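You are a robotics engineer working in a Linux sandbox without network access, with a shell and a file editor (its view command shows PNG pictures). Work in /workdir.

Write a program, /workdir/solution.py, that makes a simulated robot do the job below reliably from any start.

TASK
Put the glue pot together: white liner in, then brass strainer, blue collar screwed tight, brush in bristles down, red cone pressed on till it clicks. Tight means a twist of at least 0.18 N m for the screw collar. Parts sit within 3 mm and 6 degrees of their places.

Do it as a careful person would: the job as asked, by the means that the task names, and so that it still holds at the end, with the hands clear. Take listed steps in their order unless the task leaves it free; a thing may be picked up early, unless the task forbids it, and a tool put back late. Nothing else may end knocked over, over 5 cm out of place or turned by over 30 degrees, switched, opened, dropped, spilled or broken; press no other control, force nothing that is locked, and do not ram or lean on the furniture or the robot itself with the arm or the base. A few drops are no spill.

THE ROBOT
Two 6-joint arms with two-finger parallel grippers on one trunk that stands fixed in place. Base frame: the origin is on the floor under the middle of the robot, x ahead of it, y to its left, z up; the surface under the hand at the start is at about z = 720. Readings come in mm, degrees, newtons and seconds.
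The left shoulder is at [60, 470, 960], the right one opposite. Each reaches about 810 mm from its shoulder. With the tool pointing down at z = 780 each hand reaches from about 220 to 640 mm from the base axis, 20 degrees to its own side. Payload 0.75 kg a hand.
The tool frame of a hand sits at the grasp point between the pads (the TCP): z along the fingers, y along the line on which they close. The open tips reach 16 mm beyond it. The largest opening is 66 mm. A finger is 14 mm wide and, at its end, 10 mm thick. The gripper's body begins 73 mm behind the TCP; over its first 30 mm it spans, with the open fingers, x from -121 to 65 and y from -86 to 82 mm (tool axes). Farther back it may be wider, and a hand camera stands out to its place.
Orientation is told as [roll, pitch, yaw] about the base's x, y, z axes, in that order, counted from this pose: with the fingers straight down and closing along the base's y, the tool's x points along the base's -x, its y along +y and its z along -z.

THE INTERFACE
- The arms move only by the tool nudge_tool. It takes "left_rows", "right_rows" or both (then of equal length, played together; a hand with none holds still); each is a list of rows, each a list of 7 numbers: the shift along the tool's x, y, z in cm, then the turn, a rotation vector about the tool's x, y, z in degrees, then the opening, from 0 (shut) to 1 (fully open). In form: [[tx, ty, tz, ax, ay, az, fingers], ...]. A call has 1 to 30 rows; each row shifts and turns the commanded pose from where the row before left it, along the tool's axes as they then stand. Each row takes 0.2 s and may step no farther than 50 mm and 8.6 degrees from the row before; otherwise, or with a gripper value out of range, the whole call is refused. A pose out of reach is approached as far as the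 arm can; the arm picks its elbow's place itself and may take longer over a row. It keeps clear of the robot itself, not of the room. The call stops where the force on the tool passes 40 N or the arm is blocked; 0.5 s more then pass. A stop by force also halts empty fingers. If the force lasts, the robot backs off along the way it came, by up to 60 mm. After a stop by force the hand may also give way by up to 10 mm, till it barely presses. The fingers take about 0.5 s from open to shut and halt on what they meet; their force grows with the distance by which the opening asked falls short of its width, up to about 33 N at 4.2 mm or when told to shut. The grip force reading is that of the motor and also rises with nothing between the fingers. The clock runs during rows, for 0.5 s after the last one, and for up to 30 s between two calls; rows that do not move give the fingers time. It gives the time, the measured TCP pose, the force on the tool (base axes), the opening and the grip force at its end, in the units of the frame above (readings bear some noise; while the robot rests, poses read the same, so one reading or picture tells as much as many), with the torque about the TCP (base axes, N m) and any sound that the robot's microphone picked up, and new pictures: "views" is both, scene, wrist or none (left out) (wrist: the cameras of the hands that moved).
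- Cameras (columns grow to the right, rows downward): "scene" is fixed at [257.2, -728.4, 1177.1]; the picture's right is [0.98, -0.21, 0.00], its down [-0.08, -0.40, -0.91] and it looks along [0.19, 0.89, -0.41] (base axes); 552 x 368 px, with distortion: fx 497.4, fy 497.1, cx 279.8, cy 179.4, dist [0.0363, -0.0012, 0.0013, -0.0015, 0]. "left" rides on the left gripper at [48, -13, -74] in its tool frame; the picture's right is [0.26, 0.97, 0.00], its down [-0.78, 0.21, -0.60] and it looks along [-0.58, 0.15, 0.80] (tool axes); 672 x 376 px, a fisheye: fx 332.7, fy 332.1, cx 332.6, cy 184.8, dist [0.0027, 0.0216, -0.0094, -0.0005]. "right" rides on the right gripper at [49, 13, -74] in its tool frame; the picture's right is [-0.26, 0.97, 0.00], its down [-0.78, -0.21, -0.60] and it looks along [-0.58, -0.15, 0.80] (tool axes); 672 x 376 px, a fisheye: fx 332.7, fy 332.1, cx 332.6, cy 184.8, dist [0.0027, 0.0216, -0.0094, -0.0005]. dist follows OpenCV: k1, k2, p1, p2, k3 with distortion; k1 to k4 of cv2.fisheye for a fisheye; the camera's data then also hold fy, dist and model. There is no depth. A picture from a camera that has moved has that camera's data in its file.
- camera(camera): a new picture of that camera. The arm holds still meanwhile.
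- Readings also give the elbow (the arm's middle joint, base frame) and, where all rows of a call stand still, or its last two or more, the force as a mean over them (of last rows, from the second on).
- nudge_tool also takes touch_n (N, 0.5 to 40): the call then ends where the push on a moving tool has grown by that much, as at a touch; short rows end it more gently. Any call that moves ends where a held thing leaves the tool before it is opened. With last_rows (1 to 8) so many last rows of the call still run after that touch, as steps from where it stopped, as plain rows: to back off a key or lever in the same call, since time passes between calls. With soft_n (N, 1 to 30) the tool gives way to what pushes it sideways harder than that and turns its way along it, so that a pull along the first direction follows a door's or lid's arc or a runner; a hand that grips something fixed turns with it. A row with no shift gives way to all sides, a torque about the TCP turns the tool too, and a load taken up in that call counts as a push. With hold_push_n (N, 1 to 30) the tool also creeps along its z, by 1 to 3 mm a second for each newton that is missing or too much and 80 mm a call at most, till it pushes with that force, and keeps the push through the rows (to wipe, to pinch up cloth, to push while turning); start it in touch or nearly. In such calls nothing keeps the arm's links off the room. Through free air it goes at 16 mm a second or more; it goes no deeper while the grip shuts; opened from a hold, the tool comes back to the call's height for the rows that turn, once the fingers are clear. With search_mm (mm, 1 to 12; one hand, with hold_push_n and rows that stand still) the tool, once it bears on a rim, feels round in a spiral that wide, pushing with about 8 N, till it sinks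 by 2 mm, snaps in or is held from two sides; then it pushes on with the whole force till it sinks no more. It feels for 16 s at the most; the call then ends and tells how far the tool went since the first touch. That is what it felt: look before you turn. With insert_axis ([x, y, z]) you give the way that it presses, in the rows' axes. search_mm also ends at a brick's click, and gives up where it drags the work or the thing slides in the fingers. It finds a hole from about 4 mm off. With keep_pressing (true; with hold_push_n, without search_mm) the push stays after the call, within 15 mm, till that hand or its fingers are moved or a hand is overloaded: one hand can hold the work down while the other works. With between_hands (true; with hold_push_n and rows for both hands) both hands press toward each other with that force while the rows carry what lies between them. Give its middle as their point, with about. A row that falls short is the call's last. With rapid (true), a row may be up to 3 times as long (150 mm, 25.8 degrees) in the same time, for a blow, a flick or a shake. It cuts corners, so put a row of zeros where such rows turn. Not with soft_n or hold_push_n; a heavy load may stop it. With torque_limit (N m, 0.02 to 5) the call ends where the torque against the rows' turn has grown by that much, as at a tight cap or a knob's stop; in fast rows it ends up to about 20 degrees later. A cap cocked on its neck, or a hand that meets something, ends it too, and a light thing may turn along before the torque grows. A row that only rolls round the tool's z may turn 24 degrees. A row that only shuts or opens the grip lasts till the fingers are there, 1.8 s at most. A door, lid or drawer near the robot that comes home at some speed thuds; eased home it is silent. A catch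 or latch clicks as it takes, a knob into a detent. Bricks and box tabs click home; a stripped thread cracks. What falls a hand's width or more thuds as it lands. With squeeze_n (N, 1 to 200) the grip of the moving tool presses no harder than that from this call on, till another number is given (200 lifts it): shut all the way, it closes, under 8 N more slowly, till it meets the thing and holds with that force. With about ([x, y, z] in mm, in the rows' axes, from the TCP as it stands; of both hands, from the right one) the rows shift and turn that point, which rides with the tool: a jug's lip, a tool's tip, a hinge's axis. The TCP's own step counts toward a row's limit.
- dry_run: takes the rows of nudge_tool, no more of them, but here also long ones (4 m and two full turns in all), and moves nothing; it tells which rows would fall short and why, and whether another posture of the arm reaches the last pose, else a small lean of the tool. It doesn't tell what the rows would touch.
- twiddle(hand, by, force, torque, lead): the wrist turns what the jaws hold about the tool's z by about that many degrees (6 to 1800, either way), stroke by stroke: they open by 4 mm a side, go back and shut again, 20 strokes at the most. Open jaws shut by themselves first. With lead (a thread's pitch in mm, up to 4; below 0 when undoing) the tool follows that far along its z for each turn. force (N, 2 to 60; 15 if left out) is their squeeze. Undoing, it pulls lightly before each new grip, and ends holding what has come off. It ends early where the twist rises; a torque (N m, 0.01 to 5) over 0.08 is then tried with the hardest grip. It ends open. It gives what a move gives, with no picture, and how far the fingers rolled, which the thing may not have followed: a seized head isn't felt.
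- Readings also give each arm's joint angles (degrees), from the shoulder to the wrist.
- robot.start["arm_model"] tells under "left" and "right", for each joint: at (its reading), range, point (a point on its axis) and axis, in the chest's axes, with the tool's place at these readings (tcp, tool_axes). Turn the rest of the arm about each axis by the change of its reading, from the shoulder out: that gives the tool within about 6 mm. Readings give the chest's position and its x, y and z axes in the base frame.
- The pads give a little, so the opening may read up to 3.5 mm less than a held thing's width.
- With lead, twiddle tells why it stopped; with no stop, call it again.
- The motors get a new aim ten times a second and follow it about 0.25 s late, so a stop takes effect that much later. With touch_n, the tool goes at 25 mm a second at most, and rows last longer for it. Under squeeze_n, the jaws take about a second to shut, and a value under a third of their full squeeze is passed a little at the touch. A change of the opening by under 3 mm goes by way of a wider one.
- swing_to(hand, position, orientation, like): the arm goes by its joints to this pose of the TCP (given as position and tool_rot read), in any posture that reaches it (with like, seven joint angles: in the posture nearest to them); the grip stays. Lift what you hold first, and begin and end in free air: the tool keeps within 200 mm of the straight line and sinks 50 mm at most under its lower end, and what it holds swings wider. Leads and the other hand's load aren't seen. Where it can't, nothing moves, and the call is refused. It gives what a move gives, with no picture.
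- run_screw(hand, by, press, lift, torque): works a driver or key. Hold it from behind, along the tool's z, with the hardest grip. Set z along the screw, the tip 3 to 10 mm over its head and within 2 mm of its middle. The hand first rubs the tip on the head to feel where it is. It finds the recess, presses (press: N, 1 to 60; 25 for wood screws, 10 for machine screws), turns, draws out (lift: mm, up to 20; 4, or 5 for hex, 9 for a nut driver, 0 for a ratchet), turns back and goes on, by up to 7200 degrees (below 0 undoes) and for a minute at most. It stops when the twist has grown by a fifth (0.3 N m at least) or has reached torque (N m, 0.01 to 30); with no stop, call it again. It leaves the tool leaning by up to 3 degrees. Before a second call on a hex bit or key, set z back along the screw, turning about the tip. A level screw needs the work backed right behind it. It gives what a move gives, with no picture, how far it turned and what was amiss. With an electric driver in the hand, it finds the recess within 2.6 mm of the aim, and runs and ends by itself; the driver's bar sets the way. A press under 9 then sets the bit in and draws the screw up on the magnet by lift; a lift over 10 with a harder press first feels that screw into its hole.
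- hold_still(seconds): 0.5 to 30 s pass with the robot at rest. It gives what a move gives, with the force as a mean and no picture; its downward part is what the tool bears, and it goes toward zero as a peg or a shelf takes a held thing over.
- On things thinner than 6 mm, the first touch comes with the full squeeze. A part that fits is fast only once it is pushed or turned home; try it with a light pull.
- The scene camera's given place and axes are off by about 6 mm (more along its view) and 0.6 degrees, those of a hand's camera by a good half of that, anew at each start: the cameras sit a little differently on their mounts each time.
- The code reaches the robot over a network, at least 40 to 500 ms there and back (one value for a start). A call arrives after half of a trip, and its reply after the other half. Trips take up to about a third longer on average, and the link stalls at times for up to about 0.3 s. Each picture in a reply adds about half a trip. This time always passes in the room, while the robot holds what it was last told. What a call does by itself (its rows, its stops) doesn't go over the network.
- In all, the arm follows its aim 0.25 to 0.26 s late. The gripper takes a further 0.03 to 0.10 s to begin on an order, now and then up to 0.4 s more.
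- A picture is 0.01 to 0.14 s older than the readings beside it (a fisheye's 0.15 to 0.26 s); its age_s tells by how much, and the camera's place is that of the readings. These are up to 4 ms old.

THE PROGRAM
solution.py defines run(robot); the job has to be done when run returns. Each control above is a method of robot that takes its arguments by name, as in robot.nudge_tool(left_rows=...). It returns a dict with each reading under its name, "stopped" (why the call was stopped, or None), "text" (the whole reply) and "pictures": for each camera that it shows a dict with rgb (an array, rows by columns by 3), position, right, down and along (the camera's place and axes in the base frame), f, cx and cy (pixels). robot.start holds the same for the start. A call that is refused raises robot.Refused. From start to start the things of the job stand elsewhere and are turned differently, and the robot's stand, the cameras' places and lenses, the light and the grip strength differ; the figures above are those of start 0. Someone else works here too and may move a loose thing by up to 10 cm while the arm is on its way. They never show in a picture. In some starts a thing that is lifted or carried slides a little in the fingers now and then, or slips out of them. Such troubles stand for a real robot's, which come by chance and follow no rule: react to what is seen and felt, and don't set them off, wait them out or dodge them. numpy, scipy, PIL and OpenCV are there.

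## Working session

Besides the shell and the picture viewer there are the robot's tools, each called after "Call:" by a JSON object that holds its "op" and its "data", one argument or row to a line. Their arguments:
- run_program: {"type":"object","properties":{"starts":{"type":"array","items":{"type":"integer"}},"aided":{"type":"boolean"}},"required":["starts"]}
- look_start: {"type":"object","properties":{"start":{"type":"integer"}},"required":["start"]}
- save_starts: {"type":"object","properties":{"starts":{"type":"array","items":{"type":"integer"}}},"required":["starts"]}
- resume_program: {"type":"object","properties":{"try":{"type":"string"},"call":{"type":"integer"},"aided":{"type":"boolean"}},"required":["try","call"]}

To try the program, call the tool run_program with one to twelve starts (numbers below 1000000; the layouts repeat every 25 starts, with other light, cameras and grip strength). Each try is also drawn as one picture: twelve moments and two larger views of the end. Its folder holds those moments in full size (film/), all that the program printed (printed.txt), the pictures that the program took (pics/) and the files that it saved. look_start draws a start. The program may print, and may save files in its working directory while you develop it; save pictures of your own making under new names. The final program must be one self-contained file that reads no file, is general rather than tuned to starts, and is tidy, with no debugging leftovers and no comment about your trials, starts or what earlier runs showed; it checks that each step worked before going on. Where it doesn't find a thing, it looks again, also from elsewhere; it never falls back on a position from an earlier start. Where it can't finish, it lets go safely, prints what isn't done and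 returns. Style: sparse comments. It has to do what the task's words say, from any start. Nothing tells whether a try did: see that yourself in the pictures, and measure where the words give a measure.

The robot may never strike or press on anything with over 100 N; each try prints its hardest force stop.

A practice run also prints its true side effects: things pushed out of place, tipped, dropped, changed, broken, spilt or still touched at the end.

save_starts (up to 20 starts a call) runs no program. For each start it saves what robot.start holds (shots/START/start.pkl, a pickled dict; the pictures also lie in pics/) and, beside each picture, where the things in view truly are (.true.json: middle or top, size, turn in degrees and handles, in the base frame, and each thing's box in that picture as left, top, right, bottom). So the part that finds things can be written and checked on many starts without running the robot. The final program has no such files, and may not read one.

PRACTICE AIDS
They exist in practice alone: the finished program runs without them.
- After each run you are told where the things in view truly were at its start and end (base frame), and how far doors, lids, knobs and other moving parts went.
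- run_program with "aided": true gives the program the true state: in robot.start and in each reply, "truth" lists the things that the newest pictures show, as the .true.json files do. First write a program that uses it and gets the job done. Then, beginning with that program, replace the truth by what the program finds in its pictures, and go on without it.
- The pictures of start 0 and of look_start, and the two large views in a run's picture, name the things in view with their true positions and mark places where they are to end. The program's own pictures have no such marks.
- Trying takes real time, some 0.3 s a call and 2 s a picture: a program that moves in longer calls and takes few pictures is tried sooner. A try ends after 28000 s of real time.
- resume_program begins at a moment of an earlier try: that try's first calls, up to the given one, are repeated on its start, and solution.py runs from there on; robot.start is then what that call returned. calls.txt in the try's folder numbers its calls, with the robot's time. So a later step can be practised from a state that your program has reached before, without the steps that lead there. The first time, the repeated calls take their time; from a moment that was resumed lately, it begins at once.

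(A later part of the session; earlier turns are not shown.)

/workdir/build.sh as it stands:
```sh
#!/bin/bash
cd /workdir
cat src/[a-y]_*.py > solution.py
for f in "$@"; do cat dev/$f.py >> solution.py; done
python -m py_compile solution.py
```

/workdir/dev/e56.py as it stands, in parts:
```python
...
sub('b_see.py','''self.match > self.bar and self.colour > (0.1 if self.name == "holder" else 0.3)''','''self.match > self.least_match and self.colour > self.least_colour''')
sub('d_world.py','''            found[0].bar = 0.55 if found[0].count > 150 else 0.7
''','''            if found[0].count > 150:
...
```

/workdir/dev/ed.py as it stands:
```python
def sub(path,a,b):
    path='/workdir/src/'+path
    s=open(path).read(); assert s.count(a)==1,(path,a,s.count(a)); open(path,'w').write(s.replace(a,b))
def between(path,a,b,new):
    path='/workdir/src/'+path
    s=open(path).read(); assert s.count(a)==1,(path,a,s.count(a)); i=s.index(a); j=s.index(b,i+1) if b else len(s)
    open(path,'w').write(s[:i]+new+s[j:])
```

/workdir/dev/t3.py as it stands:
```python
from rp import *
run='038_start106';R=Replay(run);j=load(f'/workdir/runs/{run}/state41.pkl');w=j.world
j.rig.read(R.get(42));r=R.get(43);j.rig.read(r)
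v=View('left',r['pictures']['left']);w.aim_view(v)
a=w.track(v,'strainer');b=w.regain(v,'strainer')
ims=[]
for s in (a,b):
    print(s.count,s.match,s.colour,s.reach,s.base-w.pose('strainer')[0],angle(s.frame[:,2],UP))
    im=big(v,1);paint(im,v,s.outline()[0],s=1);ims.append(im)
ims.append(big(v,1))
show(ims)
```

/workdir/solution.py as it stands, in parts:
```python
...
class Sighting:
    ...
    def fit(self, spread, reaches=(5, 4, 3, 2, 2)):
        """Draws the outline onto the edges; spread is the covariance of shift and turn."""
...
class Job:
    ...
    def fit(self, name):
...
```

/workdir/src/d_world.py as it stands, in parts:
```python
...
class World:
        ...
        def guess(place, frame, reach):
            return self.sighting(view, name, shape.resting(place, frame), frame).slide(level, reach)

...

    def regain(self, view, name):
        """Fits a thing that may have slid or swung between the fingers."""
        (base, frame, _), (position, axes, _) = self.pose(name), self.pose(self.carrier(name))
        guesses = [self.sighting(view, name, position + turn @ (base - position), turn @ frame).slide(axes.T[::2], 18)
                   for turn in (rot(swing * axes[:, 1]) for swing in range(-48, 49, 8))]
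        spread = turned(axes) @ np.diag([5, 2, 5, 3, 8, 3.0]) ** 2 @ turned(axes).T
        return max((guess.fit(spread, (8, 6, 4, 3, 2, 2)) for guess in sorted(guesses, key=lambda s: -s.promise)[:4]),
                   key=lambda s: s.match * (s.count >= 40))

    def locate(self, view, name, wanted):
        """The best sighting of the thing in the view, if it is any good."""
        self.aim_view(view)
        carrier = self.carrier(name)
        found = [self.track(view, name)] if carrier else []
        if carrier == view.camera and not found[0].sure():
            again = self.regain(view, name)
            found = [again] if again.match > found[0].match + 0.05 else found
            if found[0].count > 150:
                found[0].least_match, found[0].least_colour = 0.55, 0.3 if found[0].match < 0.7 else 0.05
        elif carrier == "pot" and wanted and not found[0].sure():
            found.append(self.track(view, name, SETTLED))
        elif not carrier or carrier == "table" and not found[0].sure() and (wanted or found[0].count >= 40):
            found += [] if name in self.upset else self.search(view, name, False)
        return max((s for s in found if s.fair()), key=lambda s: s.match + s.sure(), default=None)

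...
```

Call:
{"op": "run_program", "data": {
  "starts": [107,112,113,114,115,116,117,118,119,120,121,122],
  "aided": true
}}

```text
start 107: the program ran to its end; ended at 529 s after 187 calls; force stops 0; side effects: none; picture: runs/039_start107/film.png
truly, at the start (base frame, mm): glue pot middle [420.0, 196.0, 759.0], turned -17.0 degrees; liner middle [550.0, 284.0, 755.0], turned 135.0 degrees; strainer middle [471.0, 42.0, 755.0], turned -49.0 degrees; pot brush middle [534.0, -60.0, 777.0], turned 150.0 degrees; screw collar middle [402.0, -106.0, 740.0], turned 15.0 degrees; cone cap middle [391.0, 2.0, 748.0], turned 55.0 degrees; gluer switch middle [632.0, 405.0, 831.0], turned to -45.0 degrees (shut -45.0, open 45.0); belt switch middle [632.0, 462.0, 831.0], turned to -45.0 degrees (shut -45.0, open 45.0); brush holder middle [542.0, 140.0, 749.0], turned -90.0 degrees; belt speed dial middle [632.0, 519.0, 831.0], turned to -45.0 degrees (shut -45.0, open 45.0); heater switch middle [632.0, 576.0, 831.0], turned to -45.0 degrees (shut -45.0, open 45.0); temperature dial middle [632.0, 633.0, 831.0], turned to 0.0 degrees (shut -45.0, open 45.0)
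truly, at the end (base frame, mm): glue pot middle [421.0, 196.0, 759.0], turned -18.0 degrees; screw collar middle [421.0, 196.0, 810.0], turned -145.0 degrees; cone cap middle [421.0, 196.0, 849.0], turned 73.0 degrees; belt speed dial middle [632.0, 519.0, 831.0], turned to -45.0 degrees (shut -45.0, open 45.0); belt switch middle [632.0, 462.0, 831.0], turned to -45.0 degrees (shut -45.0, open 45.0); heater switch middle [632.0, 576.0, 831.0], turned to -45.0 degrees (shut -45.0, open 45.0); gluer switch middle [632.0, 405.0, 831.0], turned to -45.0 degrees (shut -45.0, open 45.0); temperature dial middle [632.0, 633.0, 831.0], turned to 0.0 degrees (shut -45.0, open 45.0)
truly, parts that move: gluer switch turns from -45 (shut) to 45 (open) degrees: -45 at the start, -45 to -45 on the way, -45 at the end; belt switch turns from -45 (shut) to 45 (open) degrees: -45 at the start, -45 to -45 on the way, -45 at the end; belt speed dial turns from -45 (shut) to 45 (open) degrees: -45 at the start, -45 to -45 on the way, -45 at the end; heater switch turns from -45 (shut) to 45 (open) degrees: -45 at the start, -45 to -45 on the way, -45 at the end; temperature dial turns from -45 (shut) to 45 (open) degrees: 0 at the start, 0 to 0 on the way, 0 at the end; glue roller turns from 0 (shut) to 360 (open) degrees: 0 at the start, 0 to 0 on the way, 0 at the end
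With the liner: the liner has moved.
The glue pot is put together.
real 872 cpu 94 calls 187

start 112: the program ran to its end; ended at 824 s after 240 calls; force stops 0; side effects: none; picture: runs/039_start112/film.png
truly, at the start (base frame, mm): glue pot middle [467.0, -6.0, 759.0], turned -106.0 degrees; liner middle [481.0, 158.0, 755.0], turned -24.0 degrees; strainer middle [583.0, 196.0, 755.0], turned 139.0 degrees; pot brush middle [600.0, -32.0, 777.0], turned 35.0 degrees; screw collar middle [472.0, -217.0, 740.0], turned 86.0 degrees; cone cap middle [581.0, -179.0, 748.0], turned -62.0 degrees; gluer switch middle [682.0, 255.0, 831.0], turned to -45.0 degrees (shut -45.0, open 45.0); belt switch middle [682.0, 312.0, 831.0], turned to -45.0 degrees (shut -45.0, open 45.0); brush holder middle [605.0, 8.0, 749.0], turned -95.0 degrees; belt speed dial middle [682.0, 369.0, 831.0], turned to -45.0 degrees (shut -45.0, open 45.0); heater switch middle [682.0, 426.0, 831.0], turned to -45.0 degrees (shut -45.0, open 45.0); temperature dial middle [682.0, 483.0, 831.0], turned to 0.0 degrees (shut -45.0, open 45.0)
truly, at the end (base frame, mm): glue pot middle [445.0, -26.0, 759.0], turned -110.0 degrees; screw collar middle [445.0, -26.0, 810.0], turned 96.0 degrees; cone cap middle [445.0, -26.0, 849.0], turned -49.0 degrees; belt speed dial middle [682.0, 369.0, 831.0], turned to -45.0 degrees (shut -45.0, open 45.0); heater switch middle [682.0, 426.0, 831.0], turned to -45.0 degrees (shut -45.0, open 45.0); belt switch middle [682.0, 312.0, 831.0], turned to -45.0 degrees (shut -45.0, open 45.0); temperature dial middle [682.0, 483.0, 831.0], turned to 0.0 degrees (shut -45.0, open 45.0); gluer switch middle [682.0, 255.0, 831.0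], turned to -45.0 degrees (shut -45.0, open 45.0)
truly, parts that move: gluer switch turns from -45 (shut) to 45 (open) degrees: -45 at the start, -45 to -45 on the way, -45 at the end; belt switch turns from -45 (shut) to 45 (open) degrees: -45 at the start, -45 to -45 on the way, -45 at the end; belt speed dial turns from -45 (shut) to 45 (open) degrees: -45 at the start, -45 to -45 on the way, -45 at the end; heater switch turns from -45 (shut) to 45 (open) degrees: -45 at the start, -45 to -45 on the way, -45 at the end; temperature dial turns from -45 (shut) to 45 (open) degrees: 0 at the start, 0 to 0 on the way, 0 at the end
With the strainer: stopped in row 20 (left hand): the held thing left the tool; the commanded pose is now the measured one.
With the strainer: stopped in row 8 (left hand): the held thing left the tool; the commanded pose is now the measured one.
The glue pot is put together.
real 1287 cpu 334 calls 240

start 113: the program ran to its end; ended at 621 s after 202 calls; force stops 0; side effects: none; picture: runs/039_start113/film.png
truly, at the start (base frame, mm): glue pot middle [476.0, 47.0, 759.0], turned -94.0 degrees; liner middle [436.0, 242.0, 755.0], turned -155.0 degrees; strainer middle [584.0, 164.0, 755.0], turned -106.0 degrees; pot brush middle [472.0, 154.0, 777.0], turned 0.0 degrees; screw collar middle [431.0, -171.0, 740.0], turned -91.0 degrees; cone cap middle [586.0, -199.0, 748.0], turned -96.0 degrees; gluer switch middle [682.0, 305.0, 831.0], turned to -45.0 degrees (shut -45.0, open 45.0); belt switch middle [682.0, 362.0, 831.0], turned to -45.0 degrees (shut -45.0, open 45.0); brush holder middle [592.0, 40.0, 749.0], turned -90.0 degrees; belt speed dial middle [682.0, 419.0, 831.0], turned to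 -45.0 degrees (shut -45.0, open 45.0); heater switch middle [682.0, 476.0, 831.0], turned to -45.0 degrees (shut -45.0, open 45.0)
truly, at the end (base frame, mm): glue pot middle [473.0, 50.0, 759.0], turned -94.0 degrees; screw collar middle [473.0, 50.0, 810.0], turned 41.0 degrees; cone cap middle [473.0, 50.0, 849.0], turned -34.0 degrees; belt switch middle [682.0, 362.0, 831.0], turned to -45.0 degrees (shut -45.0, open 45.0); belt speed dial middle [682.0, 419.0, 831.0], turned to -45.0 degrees (shut -45.0, open 45.0); gluer switch middle [682.0, 305.0, 831.0], turned to -45.0 degrees (shut -45.0, open 45.0); heater switch middle [682.0, 476.0, 831.0], turned to -45.0 degrees (shut -45.0, open 45.0); temperature dial middle [682.0, 533.0, 831.0], turned to 0.0 degrees (shut -45.0, open 45.0)
truly, parts that move: gluer switch turns from -45 (shut) to 45 (open) degrees: -45 at the start, -45 to -45 on the way, -45 at the end; belt switch turns from -45 (shut) to 45 (open) degrees: -45 at the start, -45 to -45 on the way, -45 at the end; belt speed dial turns from -45 (shut) to 45 (open) degrees: -45 at the start, -45 to -45 on the way, -45 at the end; heater switch turns from -45 (shut) to 45 (open) degrees: -45 at the start, -45 to -45 on the way, -45 at the end; temperature dial turns from -45 (shut) to 45 (open) degrees: 0 at the start, 0 to 0 on the way, 0 at the end
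The glue pot is put together.
real 925 cpu 101 calls 202

start 114: the program ran to its end; ended at 508 s after 180 calls; force stops 0; side effects: none; picture: runs/039_start114/film.png
truly, at the start (base frame, mm): glue pot middle [361.0, 79.0, 759.0], turned -171.0 degrees; liner middle [486.0, 218.0, 755.0], turned 165.0 degrees; strainer middle [478.0, 133.0, 755.0], turned 102.0 degrees; pot brush middle [367.0, 210.0, 777.0], turned -137.0 degrees; screw collar middle [357.0, -144.0, 740.0], turned -137.0 degrees; cone cap middle [436.0, -58.0, 748.0], turned 162.0 degrees; gluer switch middle [582.0, 305.0, 831.0], turned to -45.0 degrees (shut -45.0, open 45.0); belt switch middle [582.0, 362.0, 831.0], turned to -45.0 degrees (shut -45.0, open 45.0); belt speed dial middle [582.0, 419.0, 831.0], turned to -45.0 degrees (shut -45.0, open 45.0); brush holder middle [492.0, 40.0, 749.0], turned -90.0 degrees; temperature dial middle [582.0, 533.0, 831.0], turned to 0.0 degrees (shut -45.0, open 45.0)
truly, at the end (base frame, mm): glue pot middle [362.0, 78.0, 759.0], turned -172.0 degrees; screw collar middle [362.0, 78.0, 810.0], turned -85.0 degrees; cone cap middle [362.0, 78.0, 849.0], turned 171.0 degrees; belt switch middle [582.0, 362.0, 831.0], turned to -45.0 degrees (shut -45.0, open 45.0); belt speed dial middle [582.0, 419.0, 831.0], turned to -45.0 degrees (shut -45.0, open 45.0); gluer switch middle [582.0, 305.0, 831.0], turned to -45.0 degrees (shut -45.0, open 45.0); heater switch middle [582.0, 476.0, 831.0], turned to -45.0 degrees (shut -45.0, open 45.0); temperature dial middle [582.0, 533.0, 831.0], turned to 0.0 degrees (shut -45.0, open 45.0); brush holder middle [492.0, 40.0, 749.0], turned -90.0 degrees
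truly, parts that move: gluer switch turns from -45 (shut) to 45 (open) degrees: -45 at the start, -45 to -45 on the way, -45 at the end; belt switch turns from -45 (shut) to 45 (open) degrees: -45 at the start, -45 to -45 on the way, -45 at the end; belt speed dial turns from -45 (shut) to 45 (open) degrees: -45 at the start, -45 to -45 on the way, -45 at the end; temperature dial turns from -45 (shut) to 45 (open) degrees: 0 at the start, 0 to 0 on the way, 0 at the end; heater switch turns from -45 (shut) to 45 (open) degrees: -45 at the start, -45 to -45 on the way, -45 at the end
The glue pot is put together.
real 842 cpu 94 calls 180

start 115: the program ran to its end; ended at 536 s after 189 calls; force stops 0; side effects: none; picture: runs/039_start115/film.png
truly, at the start (base frame, mm): glue pot middle [448.0, -17.0, 759.0], turned -88.0 degrees; liner middle [590.0, 127.0, 755.0], turned -74.0 degrees; strainer middle [438.0, 125.0, 755.0], turned 103.0 degrees; pot brush middle [476.0, -227.0, 777.0], turned -162.0 degrees; screw collar middle [417.0, -144.0, 740.0], turned -99.0 degrees; cone cap middle [600.0, -196.0, 748.0], turned 180.0 degrees; brush holder middle [592.0, -10.0, 749.0], turned -90.0 degrees; gluer switch middle [682.0, 255.0, 831.0], turned to -45.0 degrees (shut -45.0, open 45.0); belt switch middle [682.0, 312.0, 831.0], turned to -45.0 degrees (shut -45.0, open 45.0)
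truly, at the end (base frame, mm): glue pot middle [436.0, -25.0, 759.0], turned -86.0 degrees; screw collar middle [436.0, -25.0, 810.0], turned -176.0 degrees; cone cap middle [436.0, -25.0, 849.0], turned -160.0 degrees; belt speed dial middle [682.0, 369.0, 831.0], turned to -45.0 degrees (shut -45.0, open 45.0); heater switch middle [682.0, 426.0, 831.0], turned to -45.0 degrees (shut -45.0, open 45.0); belt switch middle [682.0, 312.0, 831.0], turned to -45.0 degrees (shut -45.0, open 45.0); temperature dial middle [682.0, 483.0, 831.0], turned to 0.0 degrees (shut -45.0, open 45.0); gluer switch middle [682.0, 255.0, 831.0], turned to -45.0 degrees (shut -45.0, open 45.0)
truly, parts that move: gluer switch turns from -45 (shut) to 45 (open) degrees: -45 at the start, -45 to -45 on the way, -45 at the end; belt switch turns from -45 (shut) to 45 (open) degrees: -45 at the start, -45 to -45 on the way, -45 at the end; belt speed dial turns from -45 (shut) to 45 (open) degrees: -45 at the start, -45 to -45 on the way, -45 at the end; heater switch turns from -45 (shut) to 45 (open) degrees: -45 at the start, -45 to -45 on the way, -45 at the end; temperature dial turns from -45 (shut) to 45 (open) degrees: 0 at the start, 0 to 0 on the way, 0 at the end
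The glue pot is put together.
real 889 cpu 100 calls 189

start 116: the program ran to its end; ended at 584 s after 207 calls; force stops 0; side effects: none; picture: runs/039_start116/film.png
truly, at the start (base frame, mm): glue pot middle [478.0, 52.0, 759.0], turned -86.0 degrees; liner middle [503.0, 260.0, 755.0], turned -13.0 degrees; strainer middle [584.0, -108.0, 755.0], turned -2.0 degrees; pot brush middle [595.0, 178.0, 777.0], turned 124.0 degrees; screw collar middle [393.0, -68.0, 740.0], turned -121.0 degrees; cone cap middle [518.0, -180.0, 748.0], turned -10.0 degrees; brush holder middle [592.0, 40.0, 749.0], turned -90.0 degrees
truly, at the end (base frame, mm): glue pot middle [471.0, 56.0, 759.0], turned -86.0 degrees; screw collar middle [471.0, 56.0, 810.0], turned -120.0 degrees; cone cap middle [471.0, 56.0, 849.0], turned 94.0 degrees; belt switch middle [682.0, 362.0, 831.0], turned to -45.0 degrees (shut -45.0, open 45.0); belt speed dial middle [682.0, 419.0, 831.0], turned to -45.0 degrees (shut -45.0, open 45.0); gluer switch middle [682.0, 305.0, 831.0], turned to -45.0 degrees (shut -45.0, open 45.0); heater switch middle [682.0, 476.0, 831.0], turned to -45.0 degrees (shut -45.0, open 45.0); temperature dial middle [682.0, 533.0, 831.0], turned to 0.0 degrees (shut -45.0, open 45.0)
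truly, parts that move: gluer switch turns from -45 (shut) to 45 (open) degrees: -45 at the start, -45 to -45 on the way, -45 at the end; belt switch turns from -45 (shut) to 45 (open) degrees: -45 at the start, -45 to -45 on the way, -45 at the end; belt speed dial turns from -45 (shut) to 45 (open) degrees: -45 at the start, -45 to -45 on the way, -45 at the end; heater switch turns from -45 (shut) to 45 (open) degrees: -45 at the start, -45 to -45 on the way, -45 at the end; temperature dial turns from -45 (shut) to 45 (open) degrees: 0 at the start, 0 to 0 on the way, 0 at the end
The glue pot is put together.
real 889 cpu 97 calls 207

start 117: the program ran to its end; ended at 524 s after 182 calls; force stops 0; side effects: none; picture: runs/039_start117/film.png
truly, at the start (base frame, mm): glue pot middle [404.0, 51.0, 759.0], turned 147.0 degrees; liner middle [541.0, 159.0, 755.0], turned 2.0 degrees; strainer middle [479.0, 231.0, 755.0], turned 173.0 degrees; pot brush middle [483.0, -95.0, 777.0], turned 174.0 degrees; screw collar middle [378.0, -185.0, 740.0], turned 40.0 degrees; cone cap middle [529.0, -167.0, 748.0], turned 60.0 degrees; gluer switch middle [632.0, 305.0, 831.0], turned to -45.0 degrees (shut -45.0, open 45.0); brush holder middle [542.0, 40.0, 749.0], turned -90.0 degrees; belt switch middle [632.0, 362.0, 831.0], turned to -45.0 degrees (shut -45.0, open 45.0); belt speed dial middle [632.0, 419.0, 831.0], turned to -45.0 degrees (shut -45.0, open 45.0); heater switch middle [632.0, 476.0, 831.0], turned to -45.0 degrees (shut -45.0, open 45.0)
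truly, at the end (base frame, mm): glue pot middle [405.0, 50.0, 759.0], turned 147.0 degrees; screw collar middle [405.0, 50.0, 810.0], turned -159.0 degrees; cone cap middle [405.0, 50.0, 849.0], turned 110.0 degrees; belt switch middle [632.0, 362.0, 831.0], turned to -45.0 degrees (shut -45.0, open 45.0); belt speed dial middle [632.0, 419.0, 831.0], turned to -45.0 degrees (shut -45.0, open 45.0); gluer switch middle [632.0, 305.0, 831.0], turned to -45.0 degrees (shut -45.0, open 45.0); heater switch middle [632.0, 476.0, 831.0], turned to -45.0 degrees (shut -45.0, open 45.0); temperature dial middle [632.0, 533.0, 831.0], turned to 0.0 degrees (shut -45.0, open 45.0)
truly, parts that move: gluer switch turns from -45 (shut) to 45 (open) degrees: -45 at the start, -45 to -45 on the way, -45 at the end; belt switch turns from -45 (shut) to 45 (open) degrees: -45 at the start, -45 to -45 on the way, -45 at the end; belt speed dial turns from -45 (shut) to 45 (open) degrees: -45 at the start, -45 to -45 on the way, -45 at the end; heater switch turns from -45 (shut) to 45 (open) degrees: -45 at the start, -45 to -45 on the way, -45 at the end; temperature dial turns from -45 (shut) to 45 (open) degrees: 0 at the start, 0 to 0 on the way, 0 at the end
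The glue pot is put together.
real 850 cpu 96 calls 182

start 118: the program ran to its end; ended at 550 s after 195 calls; force stops 0; side effects: none; picture: runs/039_start118/film.png
truly, at the start (base frame, mm): glue pot middle [544.0, -97.0, 759.0], turned -109.0 degrees; liner middle [530.0, 134.0, 755.0], turned -128.0 degrees; strainer middle [410.0, 9.0, 755.0], turned -63.0 degrees; pot brush middle [353.0, 90.0, 777.0], turned 51.0 degrees; screw collar middle [433.0, 181.0, 740.0], turned 146.0 degrees; cone cap middle [413.0, -143.0, 748.0], turned -103.0 degrees; brush holder middle [542.0, 40.0, 749.0], turned -90.0 degrees; gluer switch middle [632.0, 305.0, 831.0], turned to -45.0 degrees (shut -45.0, open 45.0); belt switch middle [632.0, 362.0, 831.0], turned to -45.0 degrees (shut -45.0, open 45.0)
truly, at the end (base frame, mm): glue pot middle [520.0, -117.0, 759.0], turned -109.0 degrees; screw collar middle [520.0, -117.0, 810.0], turned 126.0 degrees; cone cap middle [520.0, -117.0, 849.0], turned -113.0 degrees; belt switch middle [632.0, 362.0, 831.0], turned to -45.0 degrees (shut -45.0, open 45.0); belt speed dial middle [632.0, 419.0, 831.0], turned to -45.0 degrees (shut -45.0, open 45.0); gluer switch middle [632.0, 305.0, 831.0], turned to -45.0 degrees (shut -45.0, open 45.0); heater switch middle [632.0, 476.0, 831.0], turned to -45.0 degrees (shut -45.0, open 45.0); temperature dial middle [632.0, 533.0, 831.0], turned to 0.0 degrees (shut -45.0, open 45.0)
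truly, parts that move: gluer switch turns from -45 (shut) to 45 (open) degrees: -45 at the start, -45 to -45 on the way, -45 at the end; belt switch turns from -45 (shut) to 45 (open) degrees: -45 at the start, -45 to -45 on the way, -45 at the end; temperature dial turns from -45 (shut) to 45 (open) degrees: 0 at the start, 0 to 0 on the way, 0 at the end; belt speed dial turns from -45 (shut) to 45 (open) degrees: -45 at the start, -45 to -45 on the way, -45 at the end; heater switch turns from -45 (shut) to 45 (open) degrees: -45 at the start, -45 to -45 on the way, -45 at the end; glue roller turns from 0 (shut) to 360 (open) degrees: 0 at the start, 0 to 0 on the way, 0 at the end
The glue pot is put together.
real 886 cpu 95 calls 195

start 119: the program ran to its end; ended at 604 s after 208 calls; force stops 0; side effects: none; picture: runs/039_start119/film.png
truly, at the start (base frame, mm): glue pot middle [497.0, -56.0, 759.0], turned -83.0 degrees; liner middle [491.0, 95.0, 755.0], turned -174.0 degrees; strainer middle [537.0, 187.0, 755.0], turned 119.0 degrees; pot brush middle [641.0, -119.0, 777.0], turned -94.0 degrees; screw collar middle [522.0, -190.0, 740.0], turned -61.0 degrees; cone cap middle [630.0, -266.0, 748.0], turned -70.0 degrees; gluer switch middle [732.0, 205.0, 831.0], turned to -45.0 degrees (shut -45.0, open 45.0); brush holder middle [642.0, -60.0, 749.0], turned -90.0 degrees; belt switch middle [732.0, 262.0, 831.0], turned to -45.0 degrees (shut -45.0, open 45.0); belt speed dial middle [732.0, 319.0, 831.0], turned to -45.0 degrees (shut -45.0, open 45.0); heater switch middle [732.0, 376.0, 831.0], turned to -45.0 degrees (shut -45.0, open 45.0)
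truly, at the end (base frame, mm): glue pot middle [485.0, -62.0, 759.0], turned -86.0 degrees; screw collar middle [485.0, -62.0, 810.0], turned -83.0 degrees; cone cap middle [485.0, -62.0, 849.0], turned -46.0 degrees; heater switch middle [732.0, 376.0, 831.0], turned to -45.0 degrees (shut -45.0, open 45.0); belt speed dial middle [732.0, 319.0, 831.0], turned to -45.0 degrees (shut -45.0, open 45.0); temperature dial middle [732.0, 433.0, 831.0], turned to 0.0 degrees (shut -45.0, open 45.0); belt switch middle [732.0, 262.0, 831.0], turned to -45.0 degrees (shut -45.0, open 45.0); gluer switch middle [732.0, 205.0, 831.0], turned to -45.0 degrees (shut -45.0, open 45.0)
truly, parts that move: gluer switch turns from -45 (shut) to 45 (open) degrees: -45 at the start, -45 to -45 on the way, -45 at the end; belt switch turns from -45 (shut) to 45 (open) degrees: -45 at the start, -45 to -45 on the way, -45 at the end; belt speed dial turns from -45 (shut) to 45 (open) degrees: -45 at the start, -45 to -45 on the way, -45 at the end; heater switch turns from -45 (shut) to 45 (open) degrees: -45 at the start, -45 to -45 on the way, -45 at the end; temperature dial turns from -45 (shut) to 45 (open) degrees: 0 at the start, 0 to 0 on the way, 0 at the end
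The glue pot is put together.
real 914 cpu 112 calls 208

start 120: the program ran to its end; ended at 692 s after 209 calls; force stops 0; side effects: none; picture: runs/039_start120/film.png
truly, at the start (base frame, mm): glue pot middle [370.0, 140.0, 759.0], turned -90.0 degrees; liner middle [377.0, 294.0, 755.0], turned 59.0 degrees; strainer middle [367.0, 379.0, 755.0], turned 37.0 degrees; pot brush middle [351.0, -74.0, 777.0], turned -73.0 degrees; screw collar middle [328.0, 19.0, 740.0], turned -18.0 degrees; cone cap middle [498.0, -3.0, 748.0], turned -39.0 degrees; belt switch middle [582.0, 462.0, 831.0], turned to -45.0 degrees (shut -45.0, open 45.0); gluer switch middle [582.0, 405.0, 831.0], turned to -45.0 degrees (shut -45.0, open 45.0); belt speed dial middle [582.0, 519.0, 831.0], turned to -45.0 degrees (shut -45.0, open 45.0); heater switch middle [582.0, 576.0, 831.0], turned to -45.0 degrees (shut -45.0, open 45.0); brush holder middle [492.0, 140.0, 749.0], turned -90.0 degrees; temperature dial middle [582.0, 633.0, 831.0], turned to 0.0 degrees (shut -45.0, open 45.0)
truly, at the end (base frame, mm): glue pot middle [370.0, 140.0, 759.0], turned -90.0 degrees; screw collar middle [370.0, 140.0, 810.0], turned 43.0 degrees; cone cap middle [370.0, 140.0, 849.0], turned -38.0 degrees; belt switch middle [582.0, 462.0, 831.0], turned to -45.0 degrees (shut -45.0, open 45.0); gluer switch middle [582.0, 405.0, 831.0], turned to -45.0 degrees (shut -45.0, open 45.0); belt speed dial middle [582.0, 519.0, 831.0], turned to -45.0 degrees (shut -45.0, open 45.0); heater switch middle [582.0, 576.0, 831.0], turned to -45.0 degrees (shut -45.0, open 45.0); temperature dial middle [582.0, 633.0, 831.0], turned to 0.0 degrees (shut -45.0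, open 45.0); brush holder middle [492.0, 140.0, 749.0], turned -90.0 degrees
truly, parts that move: belt switch turns from -45 (shut) to 45 (open) degrees: -45 at the start, -45 to -45 on the way, -45 at the end; gluer switch turns from -45 (shut) to 45 (open) degrees: -45 at the start, -45 to -45 on the way, -45 at the end; belt speed dial turns from -45 (shut) to 45 (open) degrees: -45 at the start, -45 to -45 on the way, -45 at the end; heater switch turns from -45 (shut) to 45 (open) degrees: -45 at the start, -45 to -45 on the way, -45 at the end; temperature dial turns from -45 (shut) to 45 (open) degrees: 0 at the start, 0 to 0 on the way, 0 at the end
With the strainer: stopped in row 8 (left hand): the held thing left the tool; the commanded pose is now the measured one.
The glue pot is put together.
real 1234 cpu 337 calls 209

start 121: the program ran to its end; ended at 582 s after 183 calls; force stops 0; side effects: none; picture: runs/039_start121/film.png
truly, at the start (base frame, mm): glue pot middle [424.0, 27.0, 759.0], turned -89.0 degrees; liner middle [481.0, 216.0, 755.0], turned 94.0 degrees; strainer middle [366.0, 173.0, 755.0], turned -37.0 degrees; pot brush middle [528.0, -188.0, 777.0], turned 155.0 degrees; screw collar middle [395.0, -172.0, 740.0], turned -162.0 degrees; cone cap middle [538.0, 95.0, 748.0], turned -110.0 degrees; brush holder middle [542.0, -10.0, 749.0], turned -90.0 degrees; gluer switch middle [632.0, 255.0, 831.0], turned to -45.0 degrees (shut -45.0, open 45.0); belt switch middle [632.0, 312.0, 831.0], turned to -45.0 degrees (shut -45.0, open 45.0); belt speed dial middle [632.0, 369.0, 831.0], turned to -45.0 degrees (shut -45.0, open 45.0)
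truly, at the end (base frame, mm): glue pot middle [425.0, 26.0, 759.0], turned -89.0 degrees; screw collar middle [425.0, 26.0, 810.0], turned -160.0 degrees; cone cap middle [425.0, 26.0, 849.0], turned -160.0 degrees; belt speed dial middle [632.0, 369.0, 831.0], turned to -45.0 degrees (shut -45.0, open 45.0); heater switch middle [632.0, 426.0, 831.0], turned to -45.0 degrees (shut -45.0, open 45.0); belt switch middle [632.0, 312.0, 831.0], turned to -45.0 degrees (shut -45.0, open 45.0); temperature dial middle [632.0, 483.0, 831.0], turned to 0.0 degrees (shut -45.0, open 45.0); gluer switch middle [632.0, 255.0, 831.0], turned to -45.0 degrees (shut -45.0, open 45.0)
truly, parts that move: gluer switch turns from -45 (shut) to 45 (open) degrees: -45 at the start, -45 to -45 on the way, -45 at the end; belt switch turns from -45 (shut) to 45 (open) degrees: -45 at the start, -45 to -45 on the way, -45 at the end; belt speed dial turns from -45 (shut) to 45 (open) degrees: -45 at the start, -45 to -45 on the way, -45 at the end; heater switch turns from -45 (shut) to 45 (open) degrees: -45 at the start, -45 to -45 on the way, -45 at the end; temperature dial turns from -45 (shut) to 45 (open) degrees: 0 at the start, 0 to 0 on the way, 0 at the end
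The glue pot is put together.
real 865 cpu 104 calls 183

start 122: the program ran to its end; ended at 513 s after 173 calls; force stops 0; side effects: none; picture: runs/039_start122/film.png
truly, at the start (base frame, mm): glue pot middle [383.0, 62.0, 759.0], turned -87.0 degrees; liner middle [341.0, 206.0, 755.0], turned -20.0 degrees; strainer middle [469.0, 296.0, 755.0], turned -73.0 degrees; pot brush middle [307.0, -46.0, 777.0], turned -176.0 degrees; screw collar middle [375.0, -101.0, 740.0], turned 179.0 degrees; cone cap middle [430.0, 178.0, 748.0], turned 120.0 degrees; gluer switch middle [582.0, 355.0, 831.0], turned to -45.0 degrees (shut -45.0, open 45.0); belt switch middle [582.0, 412.0, 831.0], turned to -45.0 degrees (shut -45.0, open 45.0); belt speed dial middle [582.0, 469.0, 831.0], turned to -45.0 degrees (shut -45.0, open 45.0); brush holder middle [492.0, 90.0, 749.0], turned -90.0 degrees
truly, at the end (base frame, mm): glue pot middle [386.0, 62.0, 759.0], turned -90.0 degrees; screw collar middle [386.0, 62.0, 810.0], turned 139.0 degrees; cone cap middle [386.0, 62.0, 849.0], turned 39.0 degrees; gluer switch middle [582.0, 355.0, 831.0], turned to -45.0 degrees (shut -45.0, open 45.0); belt switch middle [582.0, 412.0, 831.0], turned to -45.0 degrees (shut -45.0, open 45.0); belt speed dial middle [582.0, 469.0, 831.0], turned to -45.0 degrees (shut -45.0, open 45.0); heater switch middle [582.0, 526.0, 831.0], turned to -45.0 degrees (shut -45.0, open 45.0); temperature dial middle [582.0, 583.0, 831.0], turned to 0.0 degrees (shut -45.0, open 45.0); brush holder middle [492.0, 90.0, 749.0], turned -90.0 degrees
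truly, parts that move: gluer switch turns from -45 (shut) to 45 (open) degrees: -45 at the start, -45 to -45 on the way, -45 at the end; belt switch turns from -45 (shut) to 45 (open) degrees: -45 at the start, -45 to -45 on the way, -45 at the end; belt speed dial turns from -45 (shut) to 45 (open) degrees: -45 at the start, -45 to -45 on the way, -45 at the end; heater switch turns from -45 (shut) to 45 (open) degrees: -45 at the start, -45 to -45 on the way, -45 at the end; temperature dial turns from -45 (shut) to 45 (open) degrees: 0 at the start, 0 to 0 on the way, 0 at the end
The glue pot is put together.
real 828 cpu 96 calls 173
```

```bash
cd /workdir; python dev/sm.py 039; for r in 112 120; do echo == $r; grep -n "PLAN\|STEP\|With the\|left the tool\|heard" runs/039_start$r/debug.txt | cut -c1-250 | head -32; done
```

```text
start107 188 strokes 4 Tz [0.38, 0.35, 0.47] F 20 search 0 uns 0 heard ['snap'] off {} ['push_home cone', 'pick linerx2']
start112 241 strokes 4 Tz [0.36, 0.34, 0.43] F 24 search 0 uns 0 heard ['thud', 'snap'] off {} ['find strainer', 'put_down strainer', 'find strainer', 'slide_pot', 'push_home cone', 'insert strainerx3', 'pick strainerx4']
start113 203 strokes 4 Tz [0.1, 0.35, 0.44] F 21 search 2 uns 0 heard ['snap'] off {} ['slide_pot', 'push_home cone']
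start114 181 strokes 4 Tz [-0.02, 0.2, 0.42] F 19 search 0 uns 0 heard ['snap'] off {} ['push_home cone']
start115 190 strokes 4 Tz [0.23, 0.36, 0.41] F 23 search 0 uns 0 heard ['snap'] off {} ['slide_pot', 'push_home cone']
start116 208 strokes 4 Tz [0.31, 0.35, 0.41] F 23 search 0 uns 0 heard ['snap'] off {} ['slide_pot', 'push_home cone']
start117 183 strokes 4 Tz [0.31, 0.38, 0.41] F 20 search 0 uns 0 heard ['snap'] off {} ['push_home cone']
start118 196 strokes 4 Tz [0.32, 0.39, 0.47] F 28 search 0 uns 0 heard ['snap'] off {} ['slide_pot']
start119 209 strokes 4 Tz [0.34, 0.35, 0.46] F 24 search 0 uns 0 heard ['snap'] off {} ['slide_pot', 'push_home cone']
start120 210 strokes 4 Tz [0.02, 0.24, 0.46] F 17 search 0 uns 0 heard ['snap'] off {} ['find strainer', 'put_down strainer', 'insert strainerx2', 'pick strainerx3']
start121 184 strokes 4 Tz [0.34, 0.39, 0.44] F 19 search 0 uns 0 heard ['snap'] off {} []
start122 174 strokes 4 Tz [0.2, 0.31, 0.41] F 13 search 0 uns 0 heard ['snap'] off {} []
== 112
21:PLAN liner left grasp (20, None) cost 25 heading -40
22:STEP pick liner left
41:STEP insert liner left
71:PLAN strainer left grasp (25, None) cost 28 heading -20
72:STEP pick strainer left
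91:STEP insert strainer left
92:#44 t149.7 nudge l n21  p[466.4  -4.  928.7] F[-4.3  4.4 -2.7] Tz-0.04 op0.0/20.1 ['heard: thud', 'stopped in row 20 (left hand): the held thing left the tool; the commanded pose is now the measured one']
93:With the strainer: stopped in row 20 (left hand): the held thing left the tool; the commanded pose is now the measured one.
95:STEP find strainer
98:PLAN strainer left grasp (90, None) cost 92 heading 41
99:STEP pick strainer left
120:STEP put_down strainer left
133:PLAN strainer left grasp (55, None) cost 53 heading -60
134:STEP pick strainer left
153:STEP insert strainer left
154:#73 t331.1 nudge l n30  p[441.7 207.3 865.9] F[ 0.7 -1.1  2.4] Tz0.03 op0.1/22.7 ['stopped in row 8 (left hand): the held thing left the tool; the commanded pose is now the measured one']
155:With the strainer: stopped in row 8 (left hand): the held thing left the tool; the commanded pose is now the measured one.
157:STEP find strainer
160:PLAN strainer left grasp (55, None) cost 58 heading -72
161:STEP pick strainer left
184:STEP insert strainer left
208:STEP slide_pot
209:PLAN pot right grasp (10, None) cost 19 heading 50
232:PLAN collar right grasp (5, None) cost 12 heading 30
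233:STEP pick collar right
256:STEP insert collar right
279:STEP stroke right
297:STEP stroke right
320:STEP stroke right
342:STEP stroke right
372:PLAN brush right grasp (35, None) cost 46 heading 40
373:STEP pick brush right
== 120
21:PLAN liner left grasp (0, None) cost 0 heading -40
22:STEP pick liner left
41:STEP insert liner left
69:PLAN strainer left grasp (0, None) cost 0 heading -20
70:STEP pick strainer left
91:STEP insert strainer left
92:#44 t135.5 nudge l n26  p[369.  378.  919.9] F[ 1.5 -0.1  3.4] Tz-0.03 op0.0/19.4 ['stopped in row 8 (left hand): the held thing left the tool; the commanded pose is now the measured one']
93:With the strainer: stopped in row 8 (left hand): the held thing left the tool; the commanded pose is now the measured one.
95:STEP find strainer
98:PLAN strainer left grasp (90, None) cost 90 heading 42
99:STEP pick strainer left
118:STEP put_down strainer left
131:PLAN strainer left grasp (55, None) cost 48 heading -30
132:STEP pick strainer left
163:STEP insert strainer left
188:PLAN collar left grasp (5, None) cost 8 heading -120
189:STEP pick collar left
209:STEP insert collar left
230:STEP stroke left
254:STEP stroke left
273:STEP stroke left
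293:STEP stroke left
322:PLAN brush left grasp (15, None) cost 23 heading -60
323:STEP pick brush left
342:STEP insert brush left
372:PLAN cone left grasp (25, None) cost 35 heading -50
373:STEP pick cone left
392:STEP insert cone left
414:#204 t678.5 nudge l n11 hold_p=5 p[373.  143.9 843.1] F[-0.2  2.9  8.4] Tz-0.04 op40.0/23.7 ['heard: snap']
```

```bash
cd /workdir/dev; cat > e57.py <<'E'
from ed import *
sub('d_world.py','''    def regain(self, view, name):
        """Fits a thing that may have slid or swung between the fingers."""
''','''    def regain(self, doubtful):
        """Betters the sighting of a thing that may have slid or swung between the fingers."""
        view, name = doubtful.view, doubtful.name
''')
sub('d_world.py','''        return max((guess.fit(spread, (8, 6, 4, 3, 2, 2)) for guess in sorted(guesses, key=lambda s: -s.promise)[:4]),
                   key=lambda s: s.match * (s.count >= 40))
''','''        best = max((guess.fit(spread, (8, 6, 4, 3, 2, 2)) for guess in sorted(guesses, key=lambda s: -s.promise)[:4]),
                   key=lambda s: s.match * (s.count >= 40))
        best = best if best.match > doubtful.match + 0.05 else doubtful
        # Close up, glare may hide either the inner rims or the colour.
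        if best.count > 150:
            best.least_match, best.least_colour = (0.55, 0.3) if best.colour > 0.3 else (0.7, 0.05)
        return best
''')
between('d_world.py','''            again = self.regain(view, name)
''','''        elif carrier == "pot" and wanted''','''            found = [self.regain(found[0])]
''')
E
python e57.py; cd ..; ./build.sh; cd dev; sed -i "s/b=w.regain(v,'strainer')/b=w.regain(a);print(b.sure())/" t3.py; OMP_NUM_THREADS=1 python t3.py; cd ..; python dev/unused.py; grep -n "#" solution.py; grep -n "open(\|pickle\|truth\|debug" solution.py; wc solution.py; sed -n '/def regain/,/def relocate/p' solution.py; tail -22 solution.py; cp solution.py bak/sol_040.py; md5sum solution.py
```

```text
True
346 0.3396036515776052 0.3651497960090637 0.0 [-0.9   0.06 -0.28] 1.0164564496119184
313 0.9291505263161786 0.282230406999588 18 [-0.2  -0.66 -5.94] 0.43377819405014817
unused def run
229:    ((-42, 36), (-87, 87), (-104, -70)),  # rail
230:    ((30, 66), (-28, 28), (-92, -60)),  # camera
231:    ((-123, -25), (-28, 28), (-150, -85)),  # bracket
232:    ((-32, 32), (-34, 34), (-230, -100)))]  # wrist
359:        batches = np.array_split(pixels.astype(np.float32), 1 + len(pixels) // 30000)  # as many rows as remap takes
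705:# How far a thing may shift and turn: on the pot, on something under it, and in the fingers.
935:        # Close up, glare may hide either the inner rims or the colour.
994:        # A small outline may match by chance; in a large one, glare may hide the inner rims.
1237:# The height at which a part is held, its width there, and its foot's height over the pot's as it enters and sits.
1251:# A grasp is the angle between tool and part, and a share of the part's height if it is not held at the usual one.
1264:def wide_open(name):
1287:        points, obstacles, best = hand_points(wide_open(name)), self.rig.obstacles([name, *spared]), (np.inf, None)
1555:        rig.arms[hand].grip = wide_open(name) / 66
1568:            rig.grip(hand, wide_open(name))
1578:        self.rig.grip(hand, wide_open(name))
 1859 11229 92426 solution.py
    def regain(self, doubtful):
        """Betters the sighting of a thing that may have slid or swung between the fingers."""
        view, name = doubtful.view, doubtful.name
        (base, frame, _), (position, axes, _) = self.pose(name), self.pose(self.carrier(name))
        guesses = [self.sighting(view, name, position + turn @ (base - position), turn @ frame).slide(axes.T[::2], 18)
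                   for turn in (rot(swing * axes[:, 1]) for swing in range(-48, 49, 8))]
        spread = turned(axes) @ np.diag([5, 2, 5, 3, 8, 3.0]) ** 2 @ turned(axes).T
        best = max((guess.fit(spread, (8, 6, 4, 3, 2, 2)) for guess in sorted(guesses, key=lambda s: -s.promise)[:4]),
                   key=lambda s: s.match * (s.count >= 40))
        best = best if best.match > doubtful.match + 0.05 else doubtful
        # Close up, glare may hide either the inner rims or the colour.
        if best.count > 150:
            best.least_match, best.least_colour = (0.55, 0.3) if best.colour > 0.3 else (0.7, 0.05)
        return best

    def locate(self, view, name, wanted):
        """The best sighting of the thing in the view, if it is any good."""
        self.aim_view(view)
        carrier = self.carrier(name)
        found = [self.track(view, name)] if carrier else []
        if carrier == view.camera and not found[0].sure():
            found = [self.regain(found[0])]
        elif carrier == "pot" and wanted and not found[0].sure():
            found.append(self.track(view, name, SETTLED))
        elif not carrier or carrier == "table" and not found[0].sure() and (wanted or found[0].count >= 40):
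            found += [] if name in self.upset else self.search(view, name, False)
        return max((s for s in found if s.fair()), key=lambda s: s.match + s.sure(), default=None)

    def relocate(self, sighting, observe):
        """Puts down what the hand still holds, and takes it clear."""
        self.recover()
        for name in self.world.carried_by(hand):
            self.put_down(name, hand)
        self.stand_by(hand)


def run(robot):
    job, left = Job(robot), list(ORDER)
    try:
        job.survey()
        while left:
            job.fit(left[0])
            left.pop(0)
    except Exception as reason:
        print(f"Giving up: {reason}.")
    for hand in sorted(HANDS, key=lambda hand: job.world.pose(hand)[0][2]):
        try:
            job.leave(hand)
        except Exception as reason:
            print(f"The {hand} hand is not clear: {reason}.")
    print("Not done: " + ", ".join(left) + "." if left else "The glue pot is put together.")
8acc10bfaa58bfef614bcf005f5fcfe5  solution.py
```

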